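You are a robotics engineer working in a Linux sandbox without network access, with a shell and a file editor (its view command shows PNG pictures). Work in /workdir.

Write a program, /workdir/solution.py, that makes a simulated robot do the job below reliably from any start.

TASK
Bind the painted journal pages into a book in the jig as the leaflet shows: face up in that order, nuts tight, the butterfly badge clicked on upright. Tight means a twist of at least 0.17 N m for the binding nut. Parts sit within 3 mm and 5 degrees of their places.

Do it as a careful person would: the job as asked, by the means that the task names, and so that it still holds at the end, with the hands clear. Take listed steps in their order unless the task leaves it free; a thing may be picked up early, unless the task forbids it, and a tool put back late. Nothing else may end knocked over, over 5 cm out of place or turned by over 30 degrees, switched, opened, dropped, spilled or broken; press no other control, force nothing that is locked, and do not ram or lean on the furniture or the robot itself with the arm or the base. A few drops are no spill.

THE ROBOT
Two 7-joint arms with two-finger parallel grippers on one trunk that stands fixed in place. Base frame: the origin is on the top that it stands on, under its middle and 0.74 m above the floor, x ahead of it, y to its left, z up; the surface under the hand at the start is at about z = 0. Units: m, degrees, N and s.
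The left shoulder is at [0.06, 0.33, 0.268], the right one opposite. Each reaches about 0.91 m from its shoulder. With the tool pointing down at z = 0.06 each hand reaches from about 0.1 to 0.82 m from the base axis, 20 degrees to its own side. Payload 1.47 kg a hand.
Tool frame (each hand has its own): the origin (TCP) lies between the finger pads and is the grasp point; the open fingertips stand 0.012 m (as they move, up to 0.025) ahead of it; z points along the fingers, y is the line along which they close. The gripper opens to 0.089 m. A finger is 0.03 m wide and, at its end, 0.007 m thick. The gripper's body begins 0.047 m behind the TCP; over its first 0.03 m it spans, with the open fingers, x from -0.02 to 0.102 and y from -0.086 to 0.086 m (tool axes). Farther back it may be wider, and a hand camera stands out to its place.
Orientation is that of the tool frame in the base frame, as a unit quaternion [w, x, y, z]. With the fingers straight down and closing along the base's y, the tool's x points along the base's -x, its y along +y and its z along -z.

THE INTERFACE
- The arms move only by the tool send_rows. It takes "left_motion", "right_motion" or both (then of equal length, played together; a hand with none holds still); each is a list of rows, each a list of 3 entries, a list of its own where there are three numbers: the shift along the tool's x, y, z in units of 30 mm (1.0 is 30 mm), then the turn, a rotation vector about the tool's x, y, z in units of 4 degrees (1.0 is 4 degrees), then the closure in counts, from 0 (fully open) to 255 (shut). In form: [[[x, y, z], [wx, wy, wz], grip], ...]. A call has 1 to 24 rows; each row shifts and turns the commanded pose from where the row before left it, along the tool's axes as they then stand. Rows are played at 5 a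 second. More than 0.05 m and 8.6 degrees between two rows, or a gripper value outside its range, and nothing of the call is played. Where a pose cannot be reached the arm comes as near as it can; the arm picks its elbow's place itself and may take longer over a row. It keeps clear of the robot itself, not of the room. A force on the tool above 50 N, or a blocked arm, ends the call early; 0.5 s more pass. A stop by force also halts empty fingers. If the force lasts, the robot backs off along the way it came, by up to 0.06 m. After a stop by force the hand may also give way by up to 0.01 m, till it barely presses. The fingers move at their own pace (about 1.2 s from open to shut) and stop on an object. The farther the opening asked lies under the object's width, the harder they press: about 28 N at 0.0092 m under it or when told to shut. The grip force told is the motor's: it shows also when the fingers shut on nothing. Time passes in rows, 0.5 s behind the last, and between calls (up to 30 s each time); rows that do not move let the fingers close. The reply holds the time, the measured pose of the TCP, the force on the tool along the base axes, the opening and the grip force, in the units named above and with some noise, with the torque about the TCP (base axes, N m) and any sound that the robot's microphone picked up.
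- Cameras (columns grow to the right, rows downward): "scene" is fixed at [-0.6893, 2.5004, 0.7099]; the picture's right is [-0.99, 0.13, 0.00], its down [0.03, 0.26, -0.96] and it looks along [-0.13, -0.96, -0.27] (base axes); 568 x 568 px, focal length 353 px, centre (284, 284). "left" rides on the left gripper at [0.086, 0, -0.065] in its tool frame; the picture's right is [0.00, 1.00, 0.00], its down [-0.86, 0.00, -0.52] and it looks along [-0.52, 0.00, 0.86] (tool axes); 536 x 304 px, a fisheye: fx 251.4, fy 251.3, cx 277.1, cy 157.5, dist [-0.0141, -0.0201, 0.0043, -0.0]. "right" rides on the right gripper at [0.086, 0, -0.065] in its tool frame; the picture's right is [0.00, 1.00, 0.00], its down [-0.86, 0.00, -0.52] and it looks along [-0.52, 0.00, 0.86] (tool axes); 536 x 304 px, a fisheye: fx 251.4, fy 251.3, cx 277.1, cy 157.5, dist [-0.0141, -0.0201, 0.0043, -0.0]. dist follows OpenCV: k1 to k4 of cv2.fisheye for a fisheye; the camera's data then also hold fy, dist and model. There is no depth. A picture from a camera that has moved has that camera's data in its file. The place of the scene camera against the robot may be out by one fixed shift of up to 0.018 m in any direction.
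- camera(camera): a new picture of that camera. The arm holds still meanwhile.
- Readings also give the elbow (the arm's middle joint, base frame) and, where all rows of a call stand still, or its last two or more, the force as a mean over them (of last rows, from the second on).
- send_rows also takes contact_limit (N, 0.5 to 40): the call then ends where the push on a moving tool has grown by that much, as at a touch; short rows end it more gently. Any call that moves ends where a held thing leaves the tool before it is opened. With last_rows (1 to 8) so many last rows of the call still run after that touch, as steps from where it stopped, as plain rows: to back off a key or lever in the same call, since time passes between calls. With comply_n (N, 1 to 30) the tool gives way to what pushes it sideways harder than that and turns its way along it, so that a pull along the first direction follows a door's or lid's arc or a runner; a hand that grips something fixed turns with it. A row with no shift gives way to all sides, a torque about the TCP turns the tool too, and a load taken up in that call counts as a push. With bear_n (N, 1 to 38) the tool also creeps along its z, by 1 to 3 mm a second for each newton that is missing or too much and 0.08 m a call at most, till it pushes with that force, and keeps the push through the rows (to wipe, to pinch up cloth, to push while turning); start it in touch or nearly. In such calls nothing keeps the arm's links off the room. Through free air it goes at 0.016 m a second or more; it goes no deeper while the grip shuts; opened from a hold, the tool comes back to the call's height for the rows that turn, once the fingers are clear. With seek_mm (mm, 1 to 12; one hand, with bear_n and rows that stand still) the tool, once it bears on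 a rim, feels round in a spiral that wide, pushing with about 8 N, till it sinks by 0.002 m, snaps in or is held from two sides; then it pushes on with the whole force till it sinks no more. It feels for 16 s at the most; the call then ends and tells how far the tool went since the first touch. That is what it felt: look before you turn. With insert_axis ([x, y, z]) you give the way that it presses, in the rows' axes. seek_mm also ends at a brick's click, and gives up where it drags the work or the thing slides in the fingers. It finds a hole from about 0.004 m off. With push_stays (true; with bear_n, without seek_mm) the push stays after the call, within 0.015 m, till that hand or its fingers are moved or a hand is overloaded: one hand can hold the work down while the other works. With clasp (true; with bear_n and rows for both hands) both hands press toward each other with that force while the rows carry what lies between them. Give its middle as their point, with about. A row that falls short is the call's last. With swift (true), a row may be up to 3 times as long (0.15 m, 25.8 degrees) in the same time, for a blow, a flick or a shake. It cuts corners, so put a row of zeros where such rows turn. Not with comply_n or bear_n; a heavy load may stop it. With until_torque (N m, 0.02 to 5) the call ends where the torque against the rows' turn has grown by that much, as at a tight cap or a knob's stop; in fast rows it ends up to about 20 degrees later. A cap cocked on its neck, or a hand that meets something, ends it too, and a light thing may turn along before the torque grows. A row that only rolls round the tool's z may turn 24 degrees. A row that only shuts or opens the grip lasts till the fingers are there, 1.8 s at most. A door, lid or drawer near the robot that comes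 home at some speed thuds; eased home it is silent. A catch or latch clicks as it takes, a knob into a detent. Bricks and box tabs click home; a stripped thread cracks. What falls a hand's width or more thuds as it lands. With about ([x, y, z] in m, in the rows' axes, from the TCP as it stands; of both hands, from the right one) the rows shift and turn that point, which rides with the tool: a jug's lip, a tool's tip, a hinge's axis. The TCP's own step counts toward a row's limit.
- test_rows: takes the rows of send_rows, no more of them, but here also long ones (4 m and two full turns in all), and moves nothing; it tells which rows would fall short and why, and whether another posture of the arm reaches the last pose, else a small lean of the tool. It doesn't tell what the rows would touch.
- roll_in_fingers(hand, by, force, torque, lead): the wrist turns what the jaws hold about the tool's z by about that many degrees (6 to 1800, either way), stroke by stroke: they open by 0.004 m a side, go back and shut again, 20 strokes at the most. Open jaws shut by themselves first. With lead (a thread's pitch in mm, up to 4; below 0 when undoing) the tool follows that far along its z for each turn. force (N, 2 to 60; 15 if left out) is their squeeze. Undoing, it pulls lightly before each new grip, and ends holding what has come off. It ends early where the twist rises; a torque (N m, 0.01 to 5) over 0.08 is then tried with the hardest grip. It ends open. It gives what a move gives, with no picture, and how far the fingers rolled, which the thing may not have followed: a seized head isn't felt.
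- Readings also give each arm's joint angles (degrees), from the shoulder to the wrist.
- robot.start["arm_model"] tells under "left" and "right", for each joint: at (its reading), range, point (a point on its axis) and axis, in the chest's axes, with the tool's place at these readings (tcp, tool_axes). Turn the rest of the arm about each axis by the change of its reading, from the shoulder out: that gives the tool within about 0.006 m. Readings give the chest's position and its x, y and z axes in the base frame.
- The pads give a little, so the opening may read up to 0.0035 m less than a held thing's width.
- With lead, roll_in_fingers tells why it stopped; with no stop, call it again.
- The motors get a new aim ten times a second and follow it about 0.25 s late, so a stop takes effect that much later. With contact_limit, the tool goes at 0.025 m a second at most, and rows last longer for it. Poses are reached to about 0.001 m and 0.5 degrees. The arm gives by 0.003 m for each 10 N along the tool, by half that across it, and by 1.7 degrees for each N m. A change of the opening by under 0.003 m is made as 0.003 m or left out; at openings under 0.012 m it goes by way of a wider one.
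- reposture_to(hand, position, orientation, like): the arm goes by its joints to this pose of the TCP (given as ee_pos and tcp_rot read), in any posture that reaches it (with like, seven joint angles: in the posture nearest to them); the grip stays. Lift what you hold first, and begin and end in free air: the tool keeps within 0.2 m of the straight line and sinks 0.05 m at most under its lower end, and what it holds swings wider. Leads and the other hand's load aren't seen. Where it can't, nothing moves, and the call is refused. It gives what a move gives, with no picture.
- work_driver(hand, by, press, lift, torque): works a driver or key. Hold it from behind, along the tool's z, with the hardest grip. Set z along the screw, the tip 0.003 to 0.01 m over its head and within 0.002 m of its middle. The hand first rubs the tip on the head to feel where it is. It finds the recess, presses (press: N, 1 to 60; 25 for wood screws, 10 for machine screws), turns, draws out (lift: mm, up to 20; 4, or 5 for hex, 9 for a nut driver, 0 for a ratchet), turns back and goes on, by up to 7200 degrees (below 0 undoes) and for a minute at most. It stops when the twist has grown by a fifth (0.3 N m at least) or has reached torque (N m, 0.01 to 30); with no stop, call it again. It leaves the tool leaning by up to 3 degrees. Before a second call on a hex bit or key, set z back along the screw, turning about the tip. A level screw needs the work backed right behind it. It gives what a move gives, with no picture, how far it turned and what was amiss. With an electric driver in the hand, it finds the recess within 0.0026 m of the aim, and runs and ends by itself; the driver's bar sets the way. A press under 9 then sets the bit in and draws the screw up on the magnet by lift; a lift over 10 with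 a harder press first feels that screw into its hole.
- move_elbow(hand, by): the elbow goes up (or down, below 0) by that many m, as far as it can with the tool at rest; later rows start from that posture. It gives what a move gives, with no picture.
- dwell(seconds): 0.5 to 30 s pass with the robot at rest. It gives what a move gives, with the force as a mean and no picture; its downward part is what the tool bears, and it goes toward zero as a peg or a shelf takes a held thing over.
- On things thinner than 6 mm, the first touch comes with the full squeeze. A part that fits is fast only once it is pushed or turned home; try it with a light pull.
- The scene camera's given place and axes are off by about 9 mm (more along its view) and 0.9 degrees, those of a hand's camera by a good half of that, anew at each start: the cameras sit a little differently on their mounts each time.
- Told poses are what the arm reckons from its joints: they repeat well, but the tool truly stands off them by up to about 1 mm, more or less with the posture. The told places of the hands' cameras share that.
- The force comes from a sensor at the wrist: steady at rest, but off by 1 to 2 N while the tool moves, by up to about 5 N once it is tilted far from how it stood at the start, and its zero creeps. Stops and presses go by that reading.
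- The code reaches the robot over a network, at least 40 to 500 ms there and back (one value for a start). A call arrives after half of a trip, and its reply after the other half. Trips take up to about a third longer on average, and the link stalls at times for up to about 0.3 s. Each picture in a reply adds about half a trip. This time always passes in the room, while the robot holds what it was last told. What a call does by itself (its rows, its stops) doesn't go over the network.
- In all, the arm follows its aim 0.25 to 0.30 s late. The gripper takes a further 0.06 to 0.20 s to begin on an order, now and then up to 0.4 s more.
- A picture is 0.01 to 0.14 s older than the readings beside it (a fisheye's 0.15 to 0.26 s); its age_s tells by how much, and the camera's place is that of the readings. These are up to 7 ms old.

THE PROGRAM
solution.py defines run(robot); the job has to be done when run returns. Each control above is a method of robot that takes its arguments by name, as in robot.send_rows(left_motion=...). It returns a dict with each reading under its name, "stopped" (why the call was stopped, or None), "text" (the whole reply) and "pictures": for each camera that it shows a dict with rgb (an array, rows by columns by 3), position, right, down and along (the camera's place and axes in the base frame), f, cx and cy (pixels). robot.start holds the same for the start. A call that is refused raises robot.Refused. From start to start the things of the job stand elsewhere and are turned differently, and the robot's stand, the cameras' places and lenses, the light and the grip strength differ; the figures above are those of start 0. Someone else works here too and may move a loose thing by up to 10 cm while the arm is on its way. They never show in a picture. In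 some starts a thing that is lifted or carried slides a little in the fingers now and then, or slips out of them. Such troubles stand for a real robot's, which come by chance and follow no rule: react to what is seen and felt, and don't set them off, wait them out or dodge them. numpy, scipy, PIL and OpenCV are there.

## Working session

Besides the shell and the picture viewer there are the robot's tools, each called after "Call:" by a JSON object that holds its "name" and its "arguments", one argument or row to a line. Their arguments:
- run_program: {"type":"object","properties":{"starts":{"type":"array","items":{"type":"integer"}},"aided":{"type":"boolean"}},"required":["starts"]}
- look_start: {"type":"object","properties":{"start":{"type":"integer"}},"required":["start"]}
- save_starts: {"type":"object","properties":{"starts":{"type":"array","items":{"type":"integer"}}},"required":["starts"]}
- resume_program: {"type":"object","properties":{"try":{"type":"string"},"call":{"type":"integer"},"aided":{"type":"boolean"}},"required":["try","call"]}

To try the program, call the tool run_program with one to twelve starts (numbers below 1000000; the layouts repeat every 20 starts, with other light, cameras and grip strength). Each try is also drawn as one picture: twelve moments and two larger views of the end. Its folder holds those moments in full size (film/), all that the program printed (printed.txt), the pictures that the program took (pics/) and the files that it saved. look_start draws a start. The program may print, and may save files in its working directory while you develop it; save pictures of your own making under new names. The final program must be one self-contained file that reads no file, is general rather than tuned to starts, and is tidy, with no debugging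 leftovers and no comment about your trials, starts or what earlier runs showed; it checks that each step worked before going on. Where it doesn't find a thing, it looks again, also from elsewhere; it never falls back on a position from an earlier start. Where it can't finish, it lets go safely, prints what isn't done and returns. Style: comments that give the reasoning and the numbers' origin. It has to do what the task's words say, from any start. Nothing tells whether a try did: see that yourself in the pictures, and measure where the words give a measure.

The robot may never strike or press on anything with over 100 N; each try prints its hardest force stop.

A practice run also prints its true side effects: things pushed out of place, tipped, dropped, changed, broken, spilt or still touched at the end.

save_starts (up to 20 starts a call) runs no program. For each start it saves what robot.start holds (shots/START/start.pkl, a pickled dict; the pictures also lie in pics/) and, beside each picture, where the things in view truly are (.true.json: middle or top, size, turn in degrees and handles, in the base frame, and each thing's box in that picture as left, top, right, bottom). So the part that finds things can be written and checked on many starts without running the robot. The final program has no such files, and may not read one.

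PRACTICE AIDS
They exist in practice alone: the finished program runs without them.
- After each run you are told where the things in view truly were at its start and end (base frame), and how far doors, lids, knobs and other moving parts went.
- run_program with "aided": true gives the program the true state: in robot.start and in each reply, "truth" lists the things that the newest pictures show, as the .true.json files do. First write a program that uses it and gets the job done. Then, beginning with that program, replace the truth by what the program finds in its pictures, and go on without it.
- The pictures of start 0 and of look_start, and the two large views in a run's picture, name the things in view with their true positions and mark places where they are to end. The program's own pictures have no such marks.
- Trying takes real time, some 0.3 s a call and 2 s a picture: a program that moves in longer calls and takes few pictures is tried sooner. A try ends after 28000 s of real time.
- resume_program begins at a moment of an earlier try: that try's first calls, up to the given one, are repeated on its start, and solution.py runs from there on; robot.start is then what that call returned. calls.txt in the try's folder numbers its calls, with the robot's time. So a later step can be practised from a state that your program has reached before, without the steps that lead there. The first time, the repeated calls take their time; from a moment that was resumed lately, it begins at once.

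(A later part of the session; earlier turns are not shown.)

```bash
cd /workdir && sed -n 340,660p src/f_job.py; cat dev_tail.py dev_drop.py
```

```text
                self.fetch_sheet(name)
            self.thread_sheet()
            self.release_sheet()
        place = self.bench.bound[-1].frame
        self.go_to_lookout()
        view = self.left.picture()
        frame, share, _ = fit([view], outline_of(name), place, np.array([0.002, 0.002, 0.003, 0.03, 0.03, 0.02]))
        looks = (name, name.replace("front", "back"))   # the front cover's label may be out of view
        if share < 0.4 or np.linalg.norm(frame.p - place.p) > 0.003 or sheet_name(view, frame, 0.15) not in looks:
            self.press(place.point([0, HOLE_ACROSS - 0.005]))   # it may have jammed on the posts
            self.right.park()
            raise Trouble(f"the {name} does not lie flat on the posts")

    def press(self, spot, complaint=None, force=7):
        """Press straight down on a spot with the right hand's shut fingertips; returns the height felt.

        With a complaint, it is a failure if that is over 2 mm above the spot.
        """
        arm = self.right
        self.left.park()
        touches = [Pose(spot + tip_reach(0) * Z, turn(Z, yaw) @ DOWN) for yaw in range(0, 360, 45)]
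        index = arm.begin([[touch.shifted(0.04 * Z), touch] for touch in touches])
        if index is None:
            raise Trouble("the right hand cannot be brought over the book")
        arm.move(touches[index].shifted(0.012 * Z))
        arm.set_opening(0)
        for _ in range(5):   # till the hand has come to rest
            before = arm.measured().p[2]
            arm.bear(force, rows=10)
            if before - arm.measured().p[2] < 0.001:
                break
        height = arm.measured().p[2] - tip_reach(0)
        arm.rise(0.04)
        if complaint and height > spot[2] + 0.002:
            raise Trouble(complaint)
        return height

    # Small parts
    def small_ways(self, part, places, awkward):
        """Paths (over the part, at it, lifted, over a place, at it) that keep the hand clear, with costs.

        With awkward, the hand may also lean and take the part off its middle.
        """
        solids, ways, width = self.bench.solids(without=part), [], SMALL_PARTS[part.name][0]
        walls = [solid for solid in solids if solid.centre[2] + solid.half[2] > self.bench.ground_under(part.middle())]
        yaws, leans, offsets = np.arange(0, 360, 30) + self.bench.jig.yaw, (0,), [[(0, 0)]]
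        if awkward:
            leans, offsets = range(-50, 51, 10), [list(product(np.arange(-0.016, 0.017, 0.002), (0, 0.0024, -0.003)))]
        if part.name == STRIP:   # where it is taken along its length matters to the arm, not to the hand
            yaws = np.array([0, 180]) + part.frame.yaw
            offsets = [[(aside, 0)] for aside in [0, -0.02, 0.02] + [-0.045, 0.045] * awkward]
        elif part.tilt() > 1:   # the jaws then have to close along its level diameter
            yaws = np.array([90, 270]) + heading(part.frame.R[:, 1])
        for yaw, lean, choices in product(yaws, leans, offsets):
            grasps = []
            for aside, higher in choices:
                grasp = grasp_from_above(part, yaw, lean, aside, higher)
                if grasp is None:
                    continue
                poses = [grasp.shifted(0.012 * k * Z) for k in range(4)] + [grasp.opened(width)]
                if hand_clearance(poses, solids).min() > 0.0008:
                    gap = min(hand_clearance(poses, walls).min(), 0.008)
                    grasps.append((abs(lean) / 60 + 15 * abs(aside) + 70 * max(higher, 0) - 50 * gap, grasp))
            if not grasps:
                continue
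            cost, grasp = min(grasps, key=lambda item: item[0])
            ends = [part.frame.in_hand(grasp).tool_for(place) for place in places]
            gaps = hand_clearance([end.opened(grasp.opening) for end in ends], solids)
            # Little turning is best, and a nut that is let go aslant may skid.
            costs = [0.05 * np.linalg.norm(rotation_vector(grasp.R.T @ end.R)) + Part(part.name, place).tilt() / 200
                     for end, place in zip(ends, places)]
            for i in [i for i in np.argsort(costs) if gaps[i] > 0.0008][:3]:
                ways.append((cost + costs[i], [grasp.shifted(0.036 * Z), grasp, grasp.raised_to(CARRY_HEIGHT).opened(0),
                                               ends[i].raised_to(CARRY_HEIGHT), ends[i]]))
        return ways

    def carry(self, arm, part, places, awkward=False):
        """Take a small part from above and bring it over one of the places; returns that, or None with no way."""
        arm.other.park()
        ways = self.small_ways(part, places, awkward)
        index = arm.begin([path for _, path in ways], [cost for cost, _ in ways] + self.variety(len(ways)), awkward)
        if index is None:
            return None
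        above, grasp, _, over, end = ways[index][1]
        self.check_still_there(arm, part)
        arm.move(above, grasp.shifted(0.015 * Z))
        if not arm.feel(grasp) and np.linalg.norm(arm.aim.p - grasp.p) > 0.003:
            raise Trouble(f"the fingers met something on their way down to the {part.name}")
        arm.set_opening(0)
        self.held = arm, part, part.frame.in_hand(arm.aim)
        self.check_hold()
        arm.lift_to(CARRY_HEIGHT, step=0.015)
        arm.move(over, step=0.025)
        self.check_hold()
        return part.frame.in_hand(grasp).carried_by(end)

    def see_held_part(self):
        """Correct the grip by what the hand's own camera shows: a part may slide or turn between the pads."""
        arm, part, grip = self.held
        view, tool, outline = arm.picture(), arm.measured(), outline_of(part.name)
        self.check_hold()
        centred = Frame(grip.p * [1, 0, 1], grip.R)   # the jaws centre it along their closing line
        starts = [Frame(centred.p + [dx, 0, dz], centred.R).carried_by(tool) for dx, dz in product((0, -0.003, 0.003), repeat=2)]
        spread = np.array([0.003, 0.003, 0.002, 0.03, 0.03, 0.02])
        frame, share, _ = max((fit([view], outline, start, spread, reaches=(5, 3, 2)) for start in starts), key=lambda r: r[1])
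        if share < 0.3:
            raise Trouble(f"the {arm.hand} camera does not make out the {part.name} in the hand")
        self.held = arm, part, frame.in_hand(tool)
        return view

    def let_go(self):
        """Open round the held small part, which stands on something, and rise from it."""
        arm, part, grip = self.held
        part.frame, self.held = grip.carried_by(arm.aim), None
        arm.set_opening(SMALL_PARTS[part.name][0] + 0.012)
        arm.rise(0.04)

    def set_down(self, place):
        arm, _, grip = self.held
        low = grip.tool_for(place)
        arm.move(low.raised_to(max(arm.aim.p[2], CARRY_HEIGHT)), low.shifted(0.012 * Z))
        arm.feel(low.shifted(-0.003 * Z), step=0.002)
        self.let_go()

    def bring_into_the_open(self, part):
        """Lay a part that no plumb hand can take to the book flat on the open board.

        A nut that is let go at up to 40 degrees falls flat; only beyond 65 would it stay on its rim.
        """
        spot, tilts = self.bench.free_place(part.frame.p), (0, 20, 40, 140, 160, 180) if part.tilt() > 1 else (0,)
        places = [self.bench.resting(part.name, spot, turn(Z, yaw) @ turn(Y, tilt)) for yaw in range(0, 360, 90) for tilt in tilts]
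        for arm in self.arms_for(part):
            place = self.carry(arm, part, places, awkward=True)
            if place:
                return self.set_down(place)
        raise Trouble(f"neither hand can take the {part.name} where it lies")

    def fetch(self, name, local, top, yaws):
        """Bring a small part over its place in the book; returns the arm and that place."""
        part = self.locate(name)
        # Where the direct way keeps failing, it may be too tight.
        for direct in (False,) if self.failures % 3 == 2 else (True, False):
            if not direct:
                self.bring_into_the_open(part)
                if not self.examine(part):
                    break
            for arm in self.arms_for(part) if part.tilt() < 1 else []:
                place = self.carry(arm, part, [self.in_book(arm, local, top, yaw) for yaw in yaws])
                if place:
                    return arm, place
        raise Trouble(f"the {name} cannot be taken to the book")

    def in_book(self, arm, local, top, yaw=0):
        book = self.book[arm]
        return level(book.point(local), top, book.yaw + yaw)

    def seen_in_book(self, name, local, top):
        """The part of that name if a look from above shows it at that place in the book; else None."""
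        self.left.park()
        place, reach = self.in_book(self.right, local, top), np.full(2, 0.008)
        view = self.right.look_at(place.p, 0.17 if name == STRIP else 0.14)
        if view is None:
            raise Trouble("the right camera cannot be brought over the book")
        # The posts fill the holes now, so the strip is told by its brown and a nut by its rim alone.
        if name == STRIP:
            found = [item for item in find_rectangles(view, place, STRIP_HALF, reach, (-3, 0, 3), 0.001) if is_brown(view, item[1])]
        else:
            found = find_discs(view, place, NUT_RADIUS, reach, 0.6) if name == NUT else find_badges(view, place, reach)
        if not found:
            return None
        frame = fit([view], outline_of(name), max(found, key=lambda item: item[0])[1], flat_spread(0.002, 1))[0]
        if np.linalg.norm(frame.p - place.p) > 0.003:
            return None
        self.bench.loose = [part for part in self.bench.loose
                            if part.name != name or np.linalg.norm((part.frame.p - place.p)[:2]) > 0.02]
        return butterfly_heading(view, frame) if name == BADGE else frame

    def put_in_book(self, name, local, top, put):
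        """Have a small part lie at its place, by calling put unless a former attempt has left it there."""
        frame = self.seen_in_book(name, local, top) if self.failures else None
        if frame is None:
            put(local, top)
            frame = self.seen_in_book(name, local, top)
        if frame is None:
            raise Trouble(f"the {name} does not sit at its place in the book")
        return frame

    def put_strip(self, local, top):
        arm, place = self.fetch(STRIP, local, top, (0, 180))
        hover = POST_TOP + STRIP_THICK + 0.004
        # From beside the posts one picture shows both them and the strip, so the camera's errors cancel.
        arm.move(self.held[2].tool_for(level(place.p - 0.03 * self.book[arm].R[:, 1], hover, place.yaw)))
        posts = fit_posts([self.see_held_part()], self.book[arm]) or self.book[arm]
        yaw = posts.yaw + 180 * round((place.yaw - posts.yaw) / 180)
        arm.settle(self.held[2].tool_for(level(posts.point(local), hover, yaw)))
        low = arm.aim.shifted((top + 0.001 - hover) * Z)
        if not arm.feel(low, step=0.0015) and arm.aim.p[2] > low.p[2] + 0.003:
            arm.bear(5, seek_mm=3)
        if arm.measured().p[2] > low.p[2] + 0.004:
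            raise Trouble("the spine strip did not go onto the posts")
        self.let_go()

    def bind_strip(self):
        top = self.bench.book_top() + STRIP_THICK
        strip = self.put_in_book(STRIP, [0, HOLE_ACROSS], top, self.put_strip)
        self.press(strip.p, f"the {STRIP} does not lie flat")
        self.bench.bound.append(Part(STRIP, strip))

    def put_round(self, name, yaws, local, top):
        """Set a nut on its post or the badge on its stud, which it sinks onto by 3 or 4 mm."""
        arm, place = self.fetch(name, local, top, yaws)
        arm.move(self.held[2].tool_for(place).shifted(0.012 * Z))
        self.see_held_part()
        arm.settle(arm.aim.shifted(place.p + 0.007 * Z - self.held[2].carried_by(arm.aim).p))
        arm.bear(6, seek_mm=4)
        self.check_hold()
        self.let_go()

    def grasp_in_book(self, part, swings):
        """Put the right hand's open fingers round a part in the book, with room to turn it by those angles."""
        arm = self.right
        grasps = [grasp_from_above(part, yaw) for yaw in range(0, 360, 45)]
        paths = [[grasp.shifted(0.04 * Z), grasp, *[grasp.turned(turn(Z, swing), grasp.p) for swing in swings]] for grasp in grasps]
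        index = arm.begin(paths)
        if index is None:
            raise Trouble(f"the right hand cannot be brought over the {part.name}")
        arm.move(paths[index][0], grasps[index].shifted(0.015 * Z))
        if not arm.feel(grasps[index]):
            raise Trouble(f"the fingers met something on their way down to the {part.name}")

    def bind_nut(self, post):
        arm, home = self.right, self.bench.book_top() + STRIP_THICK + NUT_HEIGHT
        nut = self.put_in_book(NUT, post, home + THREAD_TRAVEL, partial(self.put_round, NUT, range(0, 360, 90)))
        # A former attempt may have run the nut part of the way down.
        top = self.press(nut.p) if self.failures else nut.p[2]
        self.grasp_in_book(Part(NUT, self.in_book(arm, post, top)), (75, -75))
        for _ in range(5):   # a call makes nearly three turns
            reply = arm.call("roll_in_fingers", hand=arm.hand, by=1800, force=15, torque=TIGHT, lead=1000 * THREAD_PITCH)
            arm.aim = arm.measured()
            if reply["stopped"]:
                break
        arm.rise(0.04)
        if "rose to the torque" not in (reply["stopped"] or ""):
            raise Trouble(f"the nut did not get tight: {reply['stopped']}")
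        self.press(self.in_book(arm, post, home).p, "the nut is not down on the strip")
        self.bench.bound.append(Part(NUT, self.in_book(arm, post, home)))

    def bind_badge(self):
        arm, home = self.right, self.bench.book_top() + BADGE_HEIGHT
        badge = self.put_in_book(BADGE, STUD, home, partial(self.put_round, BADGE, (0,)))
        askew = wrap(self.book[arm].yaw - badge.yaw)
        if abs(askew) > 1.5:
            self.grasp_in_book(Part(BADGE, badge), (askew,))
            arm.set_opening(0)
            self.held = arm, Part(BADGE, badge), badge.in_hand(arm.aim)
            arm.move(arm.aim.turned(turn(Z, askew), arm.aim.p))
            self.let_go()
        # Pushed by the jaws, the badge would slide between them before it clicks at about 18 N.
        self.press(badge.p, force=25)
        if not self.readings["clicked"]:
            raise Trouble("the badge did not click")
        badge = self.seen_in_book(BADGE, STUD, home)
        if badge is None or abs(wrap(self.book[arm].yaw - badge.yaw)) > 4:
            raise Trouble("the badge does not sit upright on its stud")

    # Running the steps
    def make_safe(self):
        """After a mishap: take stock of what the hands hold, and bring them up into free air."""
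        if self.held:
            arm, part, grip = self.held
            try:
                self.check_hold()
            except Trouble:
                self.held = None
                below = grip.carried_by(arm.measured())
                part.frame = level(below.p, part.frame.p[2], below.yaw)
        for arm in (self.left, self.right):
            arm.lift_to(CARRY_HEIGHT, step=0.015)
        if self.held and self.held[1].name not in SHEETS:
            arm, part, grip = self.held
            now = grip.carried_by(arm.aim)
            self.set_down(self.bench.resting(part.name, self.bench.free_place(now.p), now.R))
        elif self.held and not self.bound_for_book:
            self.return_sheet()

    def attempt(self, step):
        for self.failures in range(TRIES):
            try:
                if self.failures:
                    self.make_safe()
                step()
                return True
            except Trouble as trouble:
                print(f"  {trouble}")
        return False

    def steps(self):
        yield "find the jig and the parts", self.find_everything
        for name in list(SHEETS)[1:]:
            yield f"lay the {name} on the posts", partial(self.bind_sheet, name)
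        yield "lay the spine strip on the posts", self.bind_strip
        yield "tighten the far nut", partial(self.bind_nut, [HOLE_ALONG, HOLE_ACROSS])
        yield "tighten the near nut", partial(self.bind_nut, [-HOLE_ALONG, HOLE_ACROSS])
        yield "click the badge on", self.bind_badge


def run(robot):
    binder = Binder(robot)
    steps = list(binder.steps())
    while steps and binder.attempt(steps[0][1]):
        print(f"done: {steps.pop(0)[0]}")
    if steps:
        print("NOT done: " + "; ".join(text for text, _ in steps))
    try:
        binder.bound_for_book = False
        binder.make_safe()
        binder.right.park()
        binder.left.park()
    except Trouble as trouble:
        print(trouble)


# ---- development logging (not part of the final program)
import pickle as _pickle, builtins as _builtins, sys as _sys, time as _time
np.set_printoptions(precision=4, suppress=True, linewidth=200)
_LOG = open('log.txt', 'w'); _STATE = dict(t=0, n=0, truth=[]); _PICS = []
def _log(*a): _builtins.print('%4d %6.1f' % (_STATE['n'], _STATE['t']), *a, file=_LOG, flush=True)
def print(*a): _builtins.print('[%d]' % _STATE['t'], *a); _log('PRINT', *a)
def _caller():
    f = _sys._getframe(2); names = []
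    while f:
        if isinstance(f.f_locals.get('self'), Binder) and f.f_code.co_name not in ('attempt',) and f.f_code.co_name[0] != '_': names.append(f.f_code.co_name)
        f = f.f_back
    return '<'.join(names[:2])
def _tr(t): return '%s %s y%s t%s z%s' % (t['name'][:6], t['centre'], t['yaw'], t['tilt'], t['foot_top_z'])
def _dump(B): return dict(loose=[(p.name, tuple(p.frame), p.score) for p in B.loose], bound=[(p.name, tuple(p.frame)) for p in B.bound], homes={k: tuple(p) for k, p in B.homes.items()}, rests=[(r.centre, r.half, r.R) for r in B.rests])
class _Proxy:
    def __init__(s, robot): s._r = robot; s.start = robot.start; s.Refused = robot.Refused; s.readings = dict(robot.start)
    def __getattr__(s, name):
        def call(**kw):
            _STATE['n'] += 1
            try: r = getattr(s._r, name)(**kw)
            except s.Refused as e: _log(_caller(), name, 'REFUSED', str(e)[:160]); raise
            s.readings.update(r); _STATE['t'] = r.get('time', _STATE['t'])
            if 'truth' in r: _STATE['truth'] = [t for t in r['truth'] if 'yaw' in t]
            h = kw.get('hand') or kw.get('camera') or ('left' if 'left_motion' in kw else 'right')
            extra = [l for l in r['text'].split('\n') if l and not l.startswith(('left_', 'right_', 'time', 'chest', 'left joints', 'right joints', 'truth'))]
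            R = s.readings
            if name == 'test_rows': _log(_caller(), name, r['text'][:200].replace('\n', ' ')) if 'fall short' in r['text'] else 0
            elif name == 'camera':
                _PICS.append(dict(n=_STATE['n'], who=_caller(), hand=h, pic=r['pictures'][h], truth=_STATE['truth'], readings={k: R[k] for k in R if k.startswith(('left', 'right'))},
                                  gain={a.hand: a.lens.gain.copy() for a in (_STATE['b'].left, _STATE['b'].right)}, bench=_dump(_STATE['b'].bench), lens={a.hand: a.lens.offset.copy() for a in (_STATE['b'].left, _STATE['b'].right)}))
                _log(_caller(), 'camera', h, '#%d' % (len(_PICS) - 1))
            elif name != 'dwell':
                _log(_caller(), name[:6], h[0], {k: v for k, v in kw.items() if k in ('contact_limit', 'bear_n', 'seek_mm')} or '', R[h + '_ee_pos'], 'w', R[h + '_grip_width'], 'F', R[h + '_force'],
                     np.round(R[h + '_joint angles']).astype(int).tolist() if name[0] == 'r' or 'short' in r['text'] else '', extra or '')
            return r
        return call
_fit = fit
def fit(views, outline, frame, spread, *a, **k):
    r = _fit(views, outline, frame, spread, *a, **k); F = r[0]
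    near = [t for t in _STATE['truth'] if np.linalg.norm(np.array(t['centre'][:2]) - F.p[:2]) < .012 and 'board' not in t['name']]
    near = sorted(near, key=lambda t: abs(t['centre'][2] - F.p[2] + .003))[:1]
    _log('    fit', _caller(), F.p, 'y%.1f tilt%.1f sh%.2f' % (F.yaw, np.degrees(np.arccos(min(1, F.R[2, 2]))), r[1]), '| TRUE' * len(near), *map(_tr, near))
    return r
_sp = sheet_pose
def sheet_pose(views, name, near):
    global fit
    keep, fit = fit, _fit
    try: F = _sp(views, name, near)
    finally: fit = keep
    t = [t for t in _STATE['truth'] if name.split()[0] in t['name']]
    _log('    pose', name, F and '%s y%.1f tilt%.1f' % (F.point([0, 0, -.00125]), F.yaw, np.degrees(np.arccos(min(1, F.R[2, 2])))), '| TRUE', *map(_tr, t))
    return F
_init = Binder.__init__
def _init2(self, robot): _STATE['b'] = self; _init(self, robot)
Binder.__init__ = _init2
_run = run
def run(robot):
    try: _run(_Proxy(robot))
    finally:
        b = _STATE['b']
        _pickle.dump(dict(pics=_PICS, start={k: v for k, v in robot.start.items() if k != 'pictures'}, jig=b.bench.jig and tuple(b.bench.jig),
                          book={a.hand: f and tuple(f) for a, f in b.book.items()}), open('data.pkl', 'wb'))


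# ---- forced drops, to practise the recovery
_DROPPED = set()
_thread = Binder.thread_sheet
def _thread2(self):
    arm, part, grip = self.held
    if part.name not in _DROPPED:
        _DROPPED.add(part.name)
        poses = arm.line(self.way_to_book(part, grip), 0.03); k = max(1, int(round(_RNG.uniform(.1, 1) * len(poses))))
        # the jaws open a little while the hand goes on and dips, so that the sheet slides off the lower finger
        arm.play(poses[:k]); a = arm.aim
        back = -0.045 * (a.R[:, 2] * [1, 1, 0])
        arm.play([a.opened(0.010), a.opened(0.010), a.opened(0.010).shifted(back)]); arm.set_opening(0)
        self.held = arm, part, Frame(grip.p - back @ arm.aim.R, grip.R)
        raise Trouble('forced drop at %d/%d' % (k, len(poses)))
    _thread(self)
Binder.thread_sheet = _thread2
TRIES = 4
def _run(robot):
    global _RNG
    _RNG = np.random.default_rng(int(np.asarray(robot.start['pictures']['left']['rgb']).sum()))
    b = Binder(robot)
    for text, step in list(b.steps())[:6]:
        ok = b.attempt(step); print('done' if ok else 'FAILED', text)
        if not ok and b.bench.jig is None: break
```

```bash
cd /workdir && cat pr.sh lg.sh rdev.py pdev.py; sh pr.sh 031 | cut -c1-200 | head -120
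```

```text
# usage: pr.sh run  -> trouble lines of each start
for d in runs/$1_start*; do echo "== $d $(grep -c 'PRINT done' $d/log.txt) steps, $(tail -1 $d/log.txt | cut -c1-12)"; grep PRINT $d/log.txt | grep -v "PRINT done" | sed 's/the commanded pose.*//; s/PRINT  *//' | cut -c1-150; done
# usage: lg.sh run start from to  (call numbers) [width]
awk -v a=$3 -v b=$4 '$1>=a && $1<=b' runs/$1_start$2/log.txt | sed -E "s/the commanded pose.*//; s/'head pan[^']*'(, )?//; s/\[\]//; s/  */ /g; s/<[a-z_]+//; s/send_r //; s/'contact_limit'/cl/; s/(\[|, | )(-?)0\./\1\2./g; s/, / /g" | cut -c1-${5:-170}
import pickle,glob,sys,types,json,time
exec(''.join(open(f).read() for f in sorted(glob.glob('/workdir/src/*.py'))))
np.set_printoptions(precision=4,suppress=True,linewidth=190)
exec(open('/workdir/vdev.py').read().split("def sid(f)")[1].split('\n',1)[1].replace('def cal(','def _cal('))
class Run:
    def __init__(s,run,start):
        s.D=pickle.load(open(f'/workdir/runs/{run:03d}_start{start}/data.pkl','rb')); s.pics=s.D['pics']
        s.b=Binder(types.SimpleNamespace(start=s.D['start'])); s.arms=dict(left=s.b.left,right=s.b.right)
        if s.D['jig']: s.b.bench.jig=Frame(*s.D['jig']); s.b.book={s.arms[h]:Frame(*f) for h,f in s.D['book'].items() if f}; s.b.bench.bound=[Part('back cover',level(s.D['jig'][0],.032))]
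    def view(s,k):
        e=s.pics[k]; s.b.left.readings.update(e['readings'])
        for h,a in s.arms.items(): a.lens.offset=(e if e['lens'][h].any() else s.pics[-1])['lens'][h]
        if 'gain' in e:
            for h,a in s.arms.items(): a.lens.gain=(e if e['lens'][h].any() else s.pics[-1])['gain'][h]
            B=s.b.bench; d=e['bench']
            if d['bound']: B.loose=[Part(n,Frame(*f),sc) for n,f,sc in d['loose']]; B.bound=[Part(n,Frame(*f)) for n,f in d['bound']]; B.rests=[Solid(*r) for r in d['rests']]; B.homes={k:Frame(*f) for k,f in d.get('homes',{}).items()}
        v=View(e['pic'],s.arms[e['hand']]); v.tool=s.arms[e['hand']].measured(); v.truth=e['truth']; v.who=e['who']; return v
def tr(v,name): return [t for t in v.truth if name in t['name']]
def edges_img(v,outline,F,reach=2,sc=2.5):
    local,target,across,w,free=find_edges(v,outline,F,v.lens.offset,reach); px=v.project(F.point(local))
    big=cv2.resize(np.clip(v.rgb*(.6+.4*v.free[...,None]),0,255).astype(np.uint8),None,fx=sc,fy=sc,interpolation=cv2.INTER_CUBIC)
    for p,t,ww,f in zip(px,target,w,free):
        if not f: continue
        q=lambda p:tuple(int(round(x)) for x in (p+.5)*sc-.5)
        cv2.circle(big,q(p),1,(0,255,0),-1)
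        if ww>.3: cv2.line(big,q(p),q(p+(t-p)*6),(0,0,255),1)
    return big
import pickle,glob,sys,types,json,time
exec(''.join(open(f).read() for f in sorted(glob.glob('/workdir/src/*.py'))))
np.set_printoptions(precision=3,suppress=True,linewidth=190)
class Fake:
    class Refused(Exception): pass
    def __init__(s,n): s.start=pickle.load(open(f'/workdir/shots/{n}/start.pkl','rb'))
    def reposture_to(s,hand,position,orientation,like): return {hand+'_ee_pos':position,hand+'_tcp_rot':orientation,hand+'_joint angles':like,'stopped':None}
    def test_rows(s,**k): return {"text":""}
    def send_rows(s,**k): return {"stopped":None}
def setup(n):
    b=Binder(Fake(n)); T={}
    for c in ['scene','left','right']:
        for t in json.load(open(f'/workdir/shots/{n}/pics/000_{c}.true.json'))['things']: T[(t['name'],tuple(t['centre']))]=t
    T=list(T.values()); J=np.array([t for t in T if t['name']=='binding board'][0]['centre'])-[.045,0,0]
    B=b.bench; B.jig=level(J,REST_TOP); B.bound=[Part('back cover',level(J,.032))]; b.book={a:level(J,POST_TOP) for a in (b.left,b.right)}
    for t in T:
        nm=[k for k in list(SHEETS)[1:]+[STRIP,NUT,BADGE] if k.split()[0] in t['name']]
        if nm:
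            nm=nm[0]; z=REST_TOP+SHEETS[nm][1] if nm in SHEETS else .024 if nm==STRIP else (.011 if t['foot_top_z'][0]<.005 else .02)
            p=Part(nm,level(t['centre'],z,t['yaw']+90)); B.loose.append(p); B.note_rests(p)
    b.left.park(); b.right.park()
    return b
== runs/031_start140 5 steps,  774 1131.3 
 107  159.1 forced drop at 2/12
 269  395.0 forced drop at 5/11
 343  505.7 the left camera does not make out the yellow page in the hand
 414  600.2 the teal page did not come to lie on a rest
 460  674.5 the teal page did not come to lie on a rest
 506  747.7 the teal page did not come to lie on a rest
 552  816.0 the teal page did not come to lie on a rest
 552  816.0 FAILED lay the teal page on the posts
 606  904.8 forced drop at 1/10
 680  999.5 forced drop at 1/11
 729 1072.8 the front cover did not come to lie on a rest
== runs/031_start142 2 steps,  223  384.5 
 107  189.9 forced drop at 10/12
 222  383.0 forced drop at 10/15
 223  384.5 no camera can be brought over the yellow page
 223  384.5 no camera can be brought over the yellow page
 223  384.5 no camera can be brought over the yellow page
 223  384.5 FAILED lay the yellow page on the posts
 223  384.5 no camera can be brought over the teal page
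 223  384.5 no camera can be brought over the teal page
 223  384.5 no camera can be brought over the teal page
 223  384.5 no camera can be brought over the teal page
 223  384.5 FAILED lay the teal page on the posts
 223  384.5 no camera can be brought over the white page
 223  384.5 no camera can be brought over the white page
 223  384.5 no camera can be brought over the white page
 223  384.5 no camera can be brought over the white page
 223  384.5 FAILED lay the white page on the posts
 223  384.5 no camera can be brought over the front cover
 223  384.5 no camera can be brought over the front cover
 223  384.5 no camera can be brought over the front cover
 223  384.5 no camera can be brought over the front cover
 223  384.5 FAILED lay the front cover on the posts
== runs/031_start145 4 steps,  713 1024.6 
 107  164.4 forced drop at 11/12
 227  341.7 the jaws did not shut on the yellow page alone
 250  377.3 the finger met something on its way under the yellow page
 278  418.2 forced drop at 13/16
 353  510.5 forced drop at 5/15
 383  558.0 the left hand did not get where it was sent: None
 444  628.7 no teal page is to be seen
 490  691.1 no teal page is to be seen
 490  691.1 FAILED lay the teal page on the posts
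 511  736.5 the white page no longer shows where it was
 577  838.0 forced drop at 10/15
 602  873.3 the jaws did not shut on the white page alone
 677  970.2 forced drop at 9/11
 707 1018.4 the left hand did not get where it was sent: None
 711 1021.6 the left hand did not get where it was sent: None
 713 1024.6 the left hand did not get where it was sent: None
 713 1024.6 FAILED lay the front cover on the posts
== runs/031_start147 4 steps,  640  828.8 
 108  162.3 forced drop at 3/12
 182  260.7 forced drop at 4/15
 262  357.8 forced drop at 3/15
 337  454.3 forced drop at 8/10
 420  556.9 no white page is to be seen
 478  634.6 no white page is to be seen
 536  713.2 no white page is to be seen
 536  713.2 FAILED lay the white page on the posts
 556  743.5 forced drop at 3/11
 603  797.1 the front cover did not go onto the posts
 619  811.2 the front cover did not go onto the posts
 640  828.8 the front cover did not go onto the posts
 640  828.8 FAILED lay the front cover on the posts
== runs/031_start149 3 steps,  297  442.6 
 107  168.3 forced drop at 6/12
 180  270.1 forced drop at 7/15
 239  367.5 the right hand did not get where it was sent: stopped in row 3 (right hand): the held thing left the tool; 
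 297  442.6 no camera can be brought over the teal page
 297  442.6 no camera can be brought over the teal page
 297  442.6 no camera can be brought over the teal page
 297  442.6 no camera can be brought over the teal page
 297  442.6 FAILED lay the teal page on the posts
 297  442.6 no camera can be brought over the white page
 297  442.6 no camera can be brought over the white page
 297  442.6 no camera can be brought over the white page
 297  442.6 no camera can be brought over the white page
 297  442.6 FAILED lay the white page on the posts
 297  442.6 no camera can be brought over the front cover
 297  442.6 no camera can be brought over the front cover
 297  442.6 no camera can be brought over the front cover
 297  442.6 no camera can be brought over the front cover
 297  442.6 FAILED lay the front cover on the posts
== runs/031_start151 6 steps,  567  889.6 
 107  186.3 forced drop at 11/12
 220  368.6 forced drop at 10/15
 303  487.2 forced drop at 10/15
 396  626.4 forced drop at 9/10
 471  739.3 forced drop at 1/11
== runs/031_start154 5 steps,  567  805.5 
 107  162.2 forced drop at 10/12
 142  214.6 the jaws did not shut on the red page alone
 162  240.2 there is no way to get a finger under the red page
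 271  408.6 forced drop at 3/15
 289  434.7 there is no way to get a finger under the yellow page
 306  467.1 there is no way to get a finger under the yellow page
 323  500.5 there is no way to get a finger under the yellow page
 323  500.5 FAILED lay the yellow page on the posts
 343  539.5 forced drop at 15/15
 418  632.8 forced drop at 3/10
 507  739.0 forced drop at 2/11
== runs/031_start157 6 steps,  465  628.6 
 107  164.2 forced drop at 3/12
 191  268.8 forced drop at 13/15
 264  367.5 forced drop at 15/15
 337  465.6 forced drop at 9/10
 415  565.5 forced drop at 3/11
```

```bash
cd /workdir && sh lg.sh 031 142 195 223 200 | head -50; echo; sh lg.sh 031 149 275 297 200 | head -50
```

```text
 196 338.2 bind_sheet camera left #30
 196 338.2 fit bind_sheet [ .286 -.0201 .0343] y-0.0 tilt0.4 sh0.85 | TRUE red pa [.286 -.021 .033] y-90.0 t0 z[.032 .035]
 196 338.2 PRINT done lay the red page on the posts
 197 340.3 look_at l [.286 .0885 .1999] w .0885 F [-.5 -.5 .1] 
 198 343.0 look_at repost l [.2797 .5752 .3005] w .0885 F [-.3 -.7 .1] [-50 -29 1 132 1 77 -94] 
 200 344.4 look_at l [.2798 .5751 .2994] w .0885 F [-.5 -.9 .2] 
 201 345.8 look_at r [.312 -.1242 .1994] w .0121 F [.1 .0 .0] 
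 202 349.0 look_at repost r [.3492 .3154 .2] w .0121 F [-.2 .1 -.1] [70 47 4 56 -23 72 78] 
 204 350.6 look_at r [.3498 .3153 .1409] w .0121 F [-.2 .0 .1] 
 205 352.9 look_at r [.3496 .3152 .1407] w .0889 F [-.2 .0 -.2] 
 207 354.2 look_at camera right #31
 207 354.2 fit examine [.4093 .3151 .0315] y-3.0 tilt0.0 sh0.96 | TRUE yellow [.409 .315 .03] y-93.0 t0 z[.029 .032]
 208 356.9 take_sheet r [.3493 .3155 .1997] w .0889 F [-.2 .2 -.6] 
 209 359.4 take_sheet repost r [.1903 .0226 .4333] w .0889 F [-.2 .2 -.5] [66 -25 2 110 1 85 71] 
 210 363.6 take_sheet repost r [.4304 .2327 .1997] w .0889 F [.1 .0 .4] [27 59 58 51 148 -52 66] 
 212 365.2 take_sheet r [.4301 .2331 .1234] w .0889 F [-.3 -.2 -.1] 
 214 366.6 check_still_there camera right #32
 214 366.6 fit check_still_there [.4099 .3147 .0315] y-3.0 tilt0.0 sh0.86 | TRUE yellow [.409 .315 .03] y-93.0 t0 z[.029 .032]
 215 369.6 take_sheet r [.4295 .2328 .0728] w .0281 F [-.4 .3 .1] 
 216 371.8 take_sheet r {cl: 5} [.4307 .2548 .0457] w .0281 F [.2 .1 .1] 
 217 373.6 take_sheet r [.4312 .2548 .0753] w .0281 F [-.2 .0 .1] 
 218 375.3 take_sheet r [.431 .255 .0752] w .0023 F [-.2 .4 .5] 
 219 376.8 take_sheet r [.4307 .2544 .1349] w .0023 F [-.1 .1 -.3] 
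 220 379.8 bind_sheet r [.3721 -.0039 .1315] w .0023 F [.1 .1 -.2] 
 221 381.5 bind_sheet r [.3729 -.0481 .1309] w .0101 F [.0 .0 .2] 
 222 383.0 bind_sheet r [.3727 -.0477 .1308] w .0 F [.0 .2 .2] 
 222 383.0 PRINT forced drop at 10/15
 223 384.5 look_at r [.3718 -.0483 .2003] w .0 F [.0 .1 -.1] 
 223 384.5 PRINT no camera can be brought over the yellow page
 223 384.5 PRINT no camera can be brought over the yellow page
 223 384.5 PRINT no camera can be brought over the yellow page
 223 384.5 PRINT FAILED lay the yellow page on the posts
 223 384.5 PRINT no camera can be brought over the teal page
 223 384.5 PRINT no camera can be brought over the teal page
 223 384.5 PRINT no camera can be brought over the teal page
 223 384.5 PRINT no camera can be brought over the teal page
 223 384.5 PRINT FAILED lay the teal page on the posts
 223 384.5 PRINT no camera can be brought over the white page
 223 384.5 PRINT no camera can be brought over the white page
 223 384.5 PRINT no camera can be brought over the white page
 223 384.5 PRINT no camera can be brought over the white page
 223 384.5 PRINT FAILED lay the white page on the posts
 223 384.5 PRINT no camera can be brought over the front cover
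 223 384.5 PRINT no camera can be brought over the front cover
 223 384.5 PRINT no camera can be brought over the front cover
 223 384.5 PRINT no camera can be brought over the front cover
 223 384.5 PRINT FAILED lay the front cover on the posts

 275 419.6 see_held_sheet camera left #39
 275 419.6 fit see_held_sheet [ .2338 -.0691 .0769] y-0.0 tilt10.6 sh0.80 | TRUE yellow [.236 -.069 .077] y-90.0 t12 z[.063 .091]
 276 420.6 thread_sheet r [.2375 -.1485 .0924] w .0026 F [4.5 -1.7 -1.8] 
 277 421.4 thread_sheet r [.2377 -.1473 .0926] w .0026 F [4.5 -1.8 -1.7] 
 278 422.3 thread_sheet r [.2377 -.1473 .0926] w .0026 F [4.5 -1.6 -1.8] 
 279 423.1 thread_sheet r [.2375 -.1484 .0924] w .0026 F [4.4 -1.7 -1.9] 
 281 424.2 see_held_sheet camera left #40
 281 424.2 fit see_held_sheet [ .2345 -.0701 .0758] y-0.1 tilt9.4 sh0.77 | TRUE yellow [.236 -.07 .077] y-90.0 t11 z[.062 .092]
 282 426.3 thread_sheet r {cl: 5} [.2373 -.1481 .0811] w .0026 F [4.6 -1.6 -1.9] 
 284 427.4 see_held_sheet camera left #41
 284 427.4 fit see_held_sheet [ .2341 -.0697 .0647] y0.0 tilt9.8 sh0.79 | TRUE yellow [.236 -.07 .066] y-90.0 t11 z[.051 .081]
 285 429.3 thread_sheet r {cl: 5} [.2378 -.148 .0732] w .0026 F [4.5 -1.9 -1.8] 
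 286 430.5 release_sheet r [.2378 -.1481 .0732] w .0122 F [4.3 -2.0 -1.7] 
 287 431.8 release_sheet r {cl: 5} [.2377 -.1441 .0686] w .0122 F [3.8 -1.3 -1.8] 
 288 433.6 release_sheet r {cl: 5} [.2384 -.1695 .0686] w .0122 F [3.7 -1.3 -1.6] 
 289 434.4 release_sheet r [.2379 -.1796 .0832] w .0122 F [3.8 -1.1 -1.5] 
 290 435.5 release_sheet r [.2375 -.1794 .1504] w .0122 F [4.1 -1.4 -1.6] 
 292 436.6 bind_sheet camera left #42
 292 436.6 fit bind_sheet [ .2352 -.071 .0366] y0.0 tilt0.7 sh0.87 | TRUE red pa [.236 -.071 .033] y-90.0 t0 z[.032 .035]
 292 436.6 PRINT done lay the yellow page on the posts
 293 438.1 look_at l [.2342 .0385 .1994] w .0883 F [-.8 .1 .1] 
 294 440.4 look_at repost l [.2787 .5754 .3002] w .0883 F [-.7 .0 .2] [-49 -29 1 132 1 77 -94] 
 296 441.4 look_at l [.2797 .5754 .3004] w .0883 F [-.7 .2 .3] 
 297 442.6 look_at r [.2371 -.1795 .2009] w .0122 F [4.0 -1.3 -1.7] 
 297 442.6 PRINT no camera can be brought over the teal page
 297 442.6 PRINT no camera can be brought over the teal page
 297 442.6 PRINT no camera can be brought over the teal page
 297 442.6 PRINT no camera can be brought over the teal page
 297 442.6 PRINT FAILED lay the teal page on the posts
 297 442.6 PRINT no camera can be brought over the white page
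 297 442.6 PRINT no camera can be brought over the white page
 297 442.6 PRINT no camera can be brought over the white page
 297 442.6 PRINT no camera can be brought over the white page
 297 442.6 PRINT FAILED lay the white page on the posts
 297 442.6 PRINT no camera can be brought over the front cover
 297 442.6 PRINT no camera can be brought over the front cover
 297 442.6 PRINT no camera can be brought over the front cover
 297 442.6 PRINT no camera can be brought over the front cover
 297 442.6 PRINT FAILED lay the front cover on the posts
```

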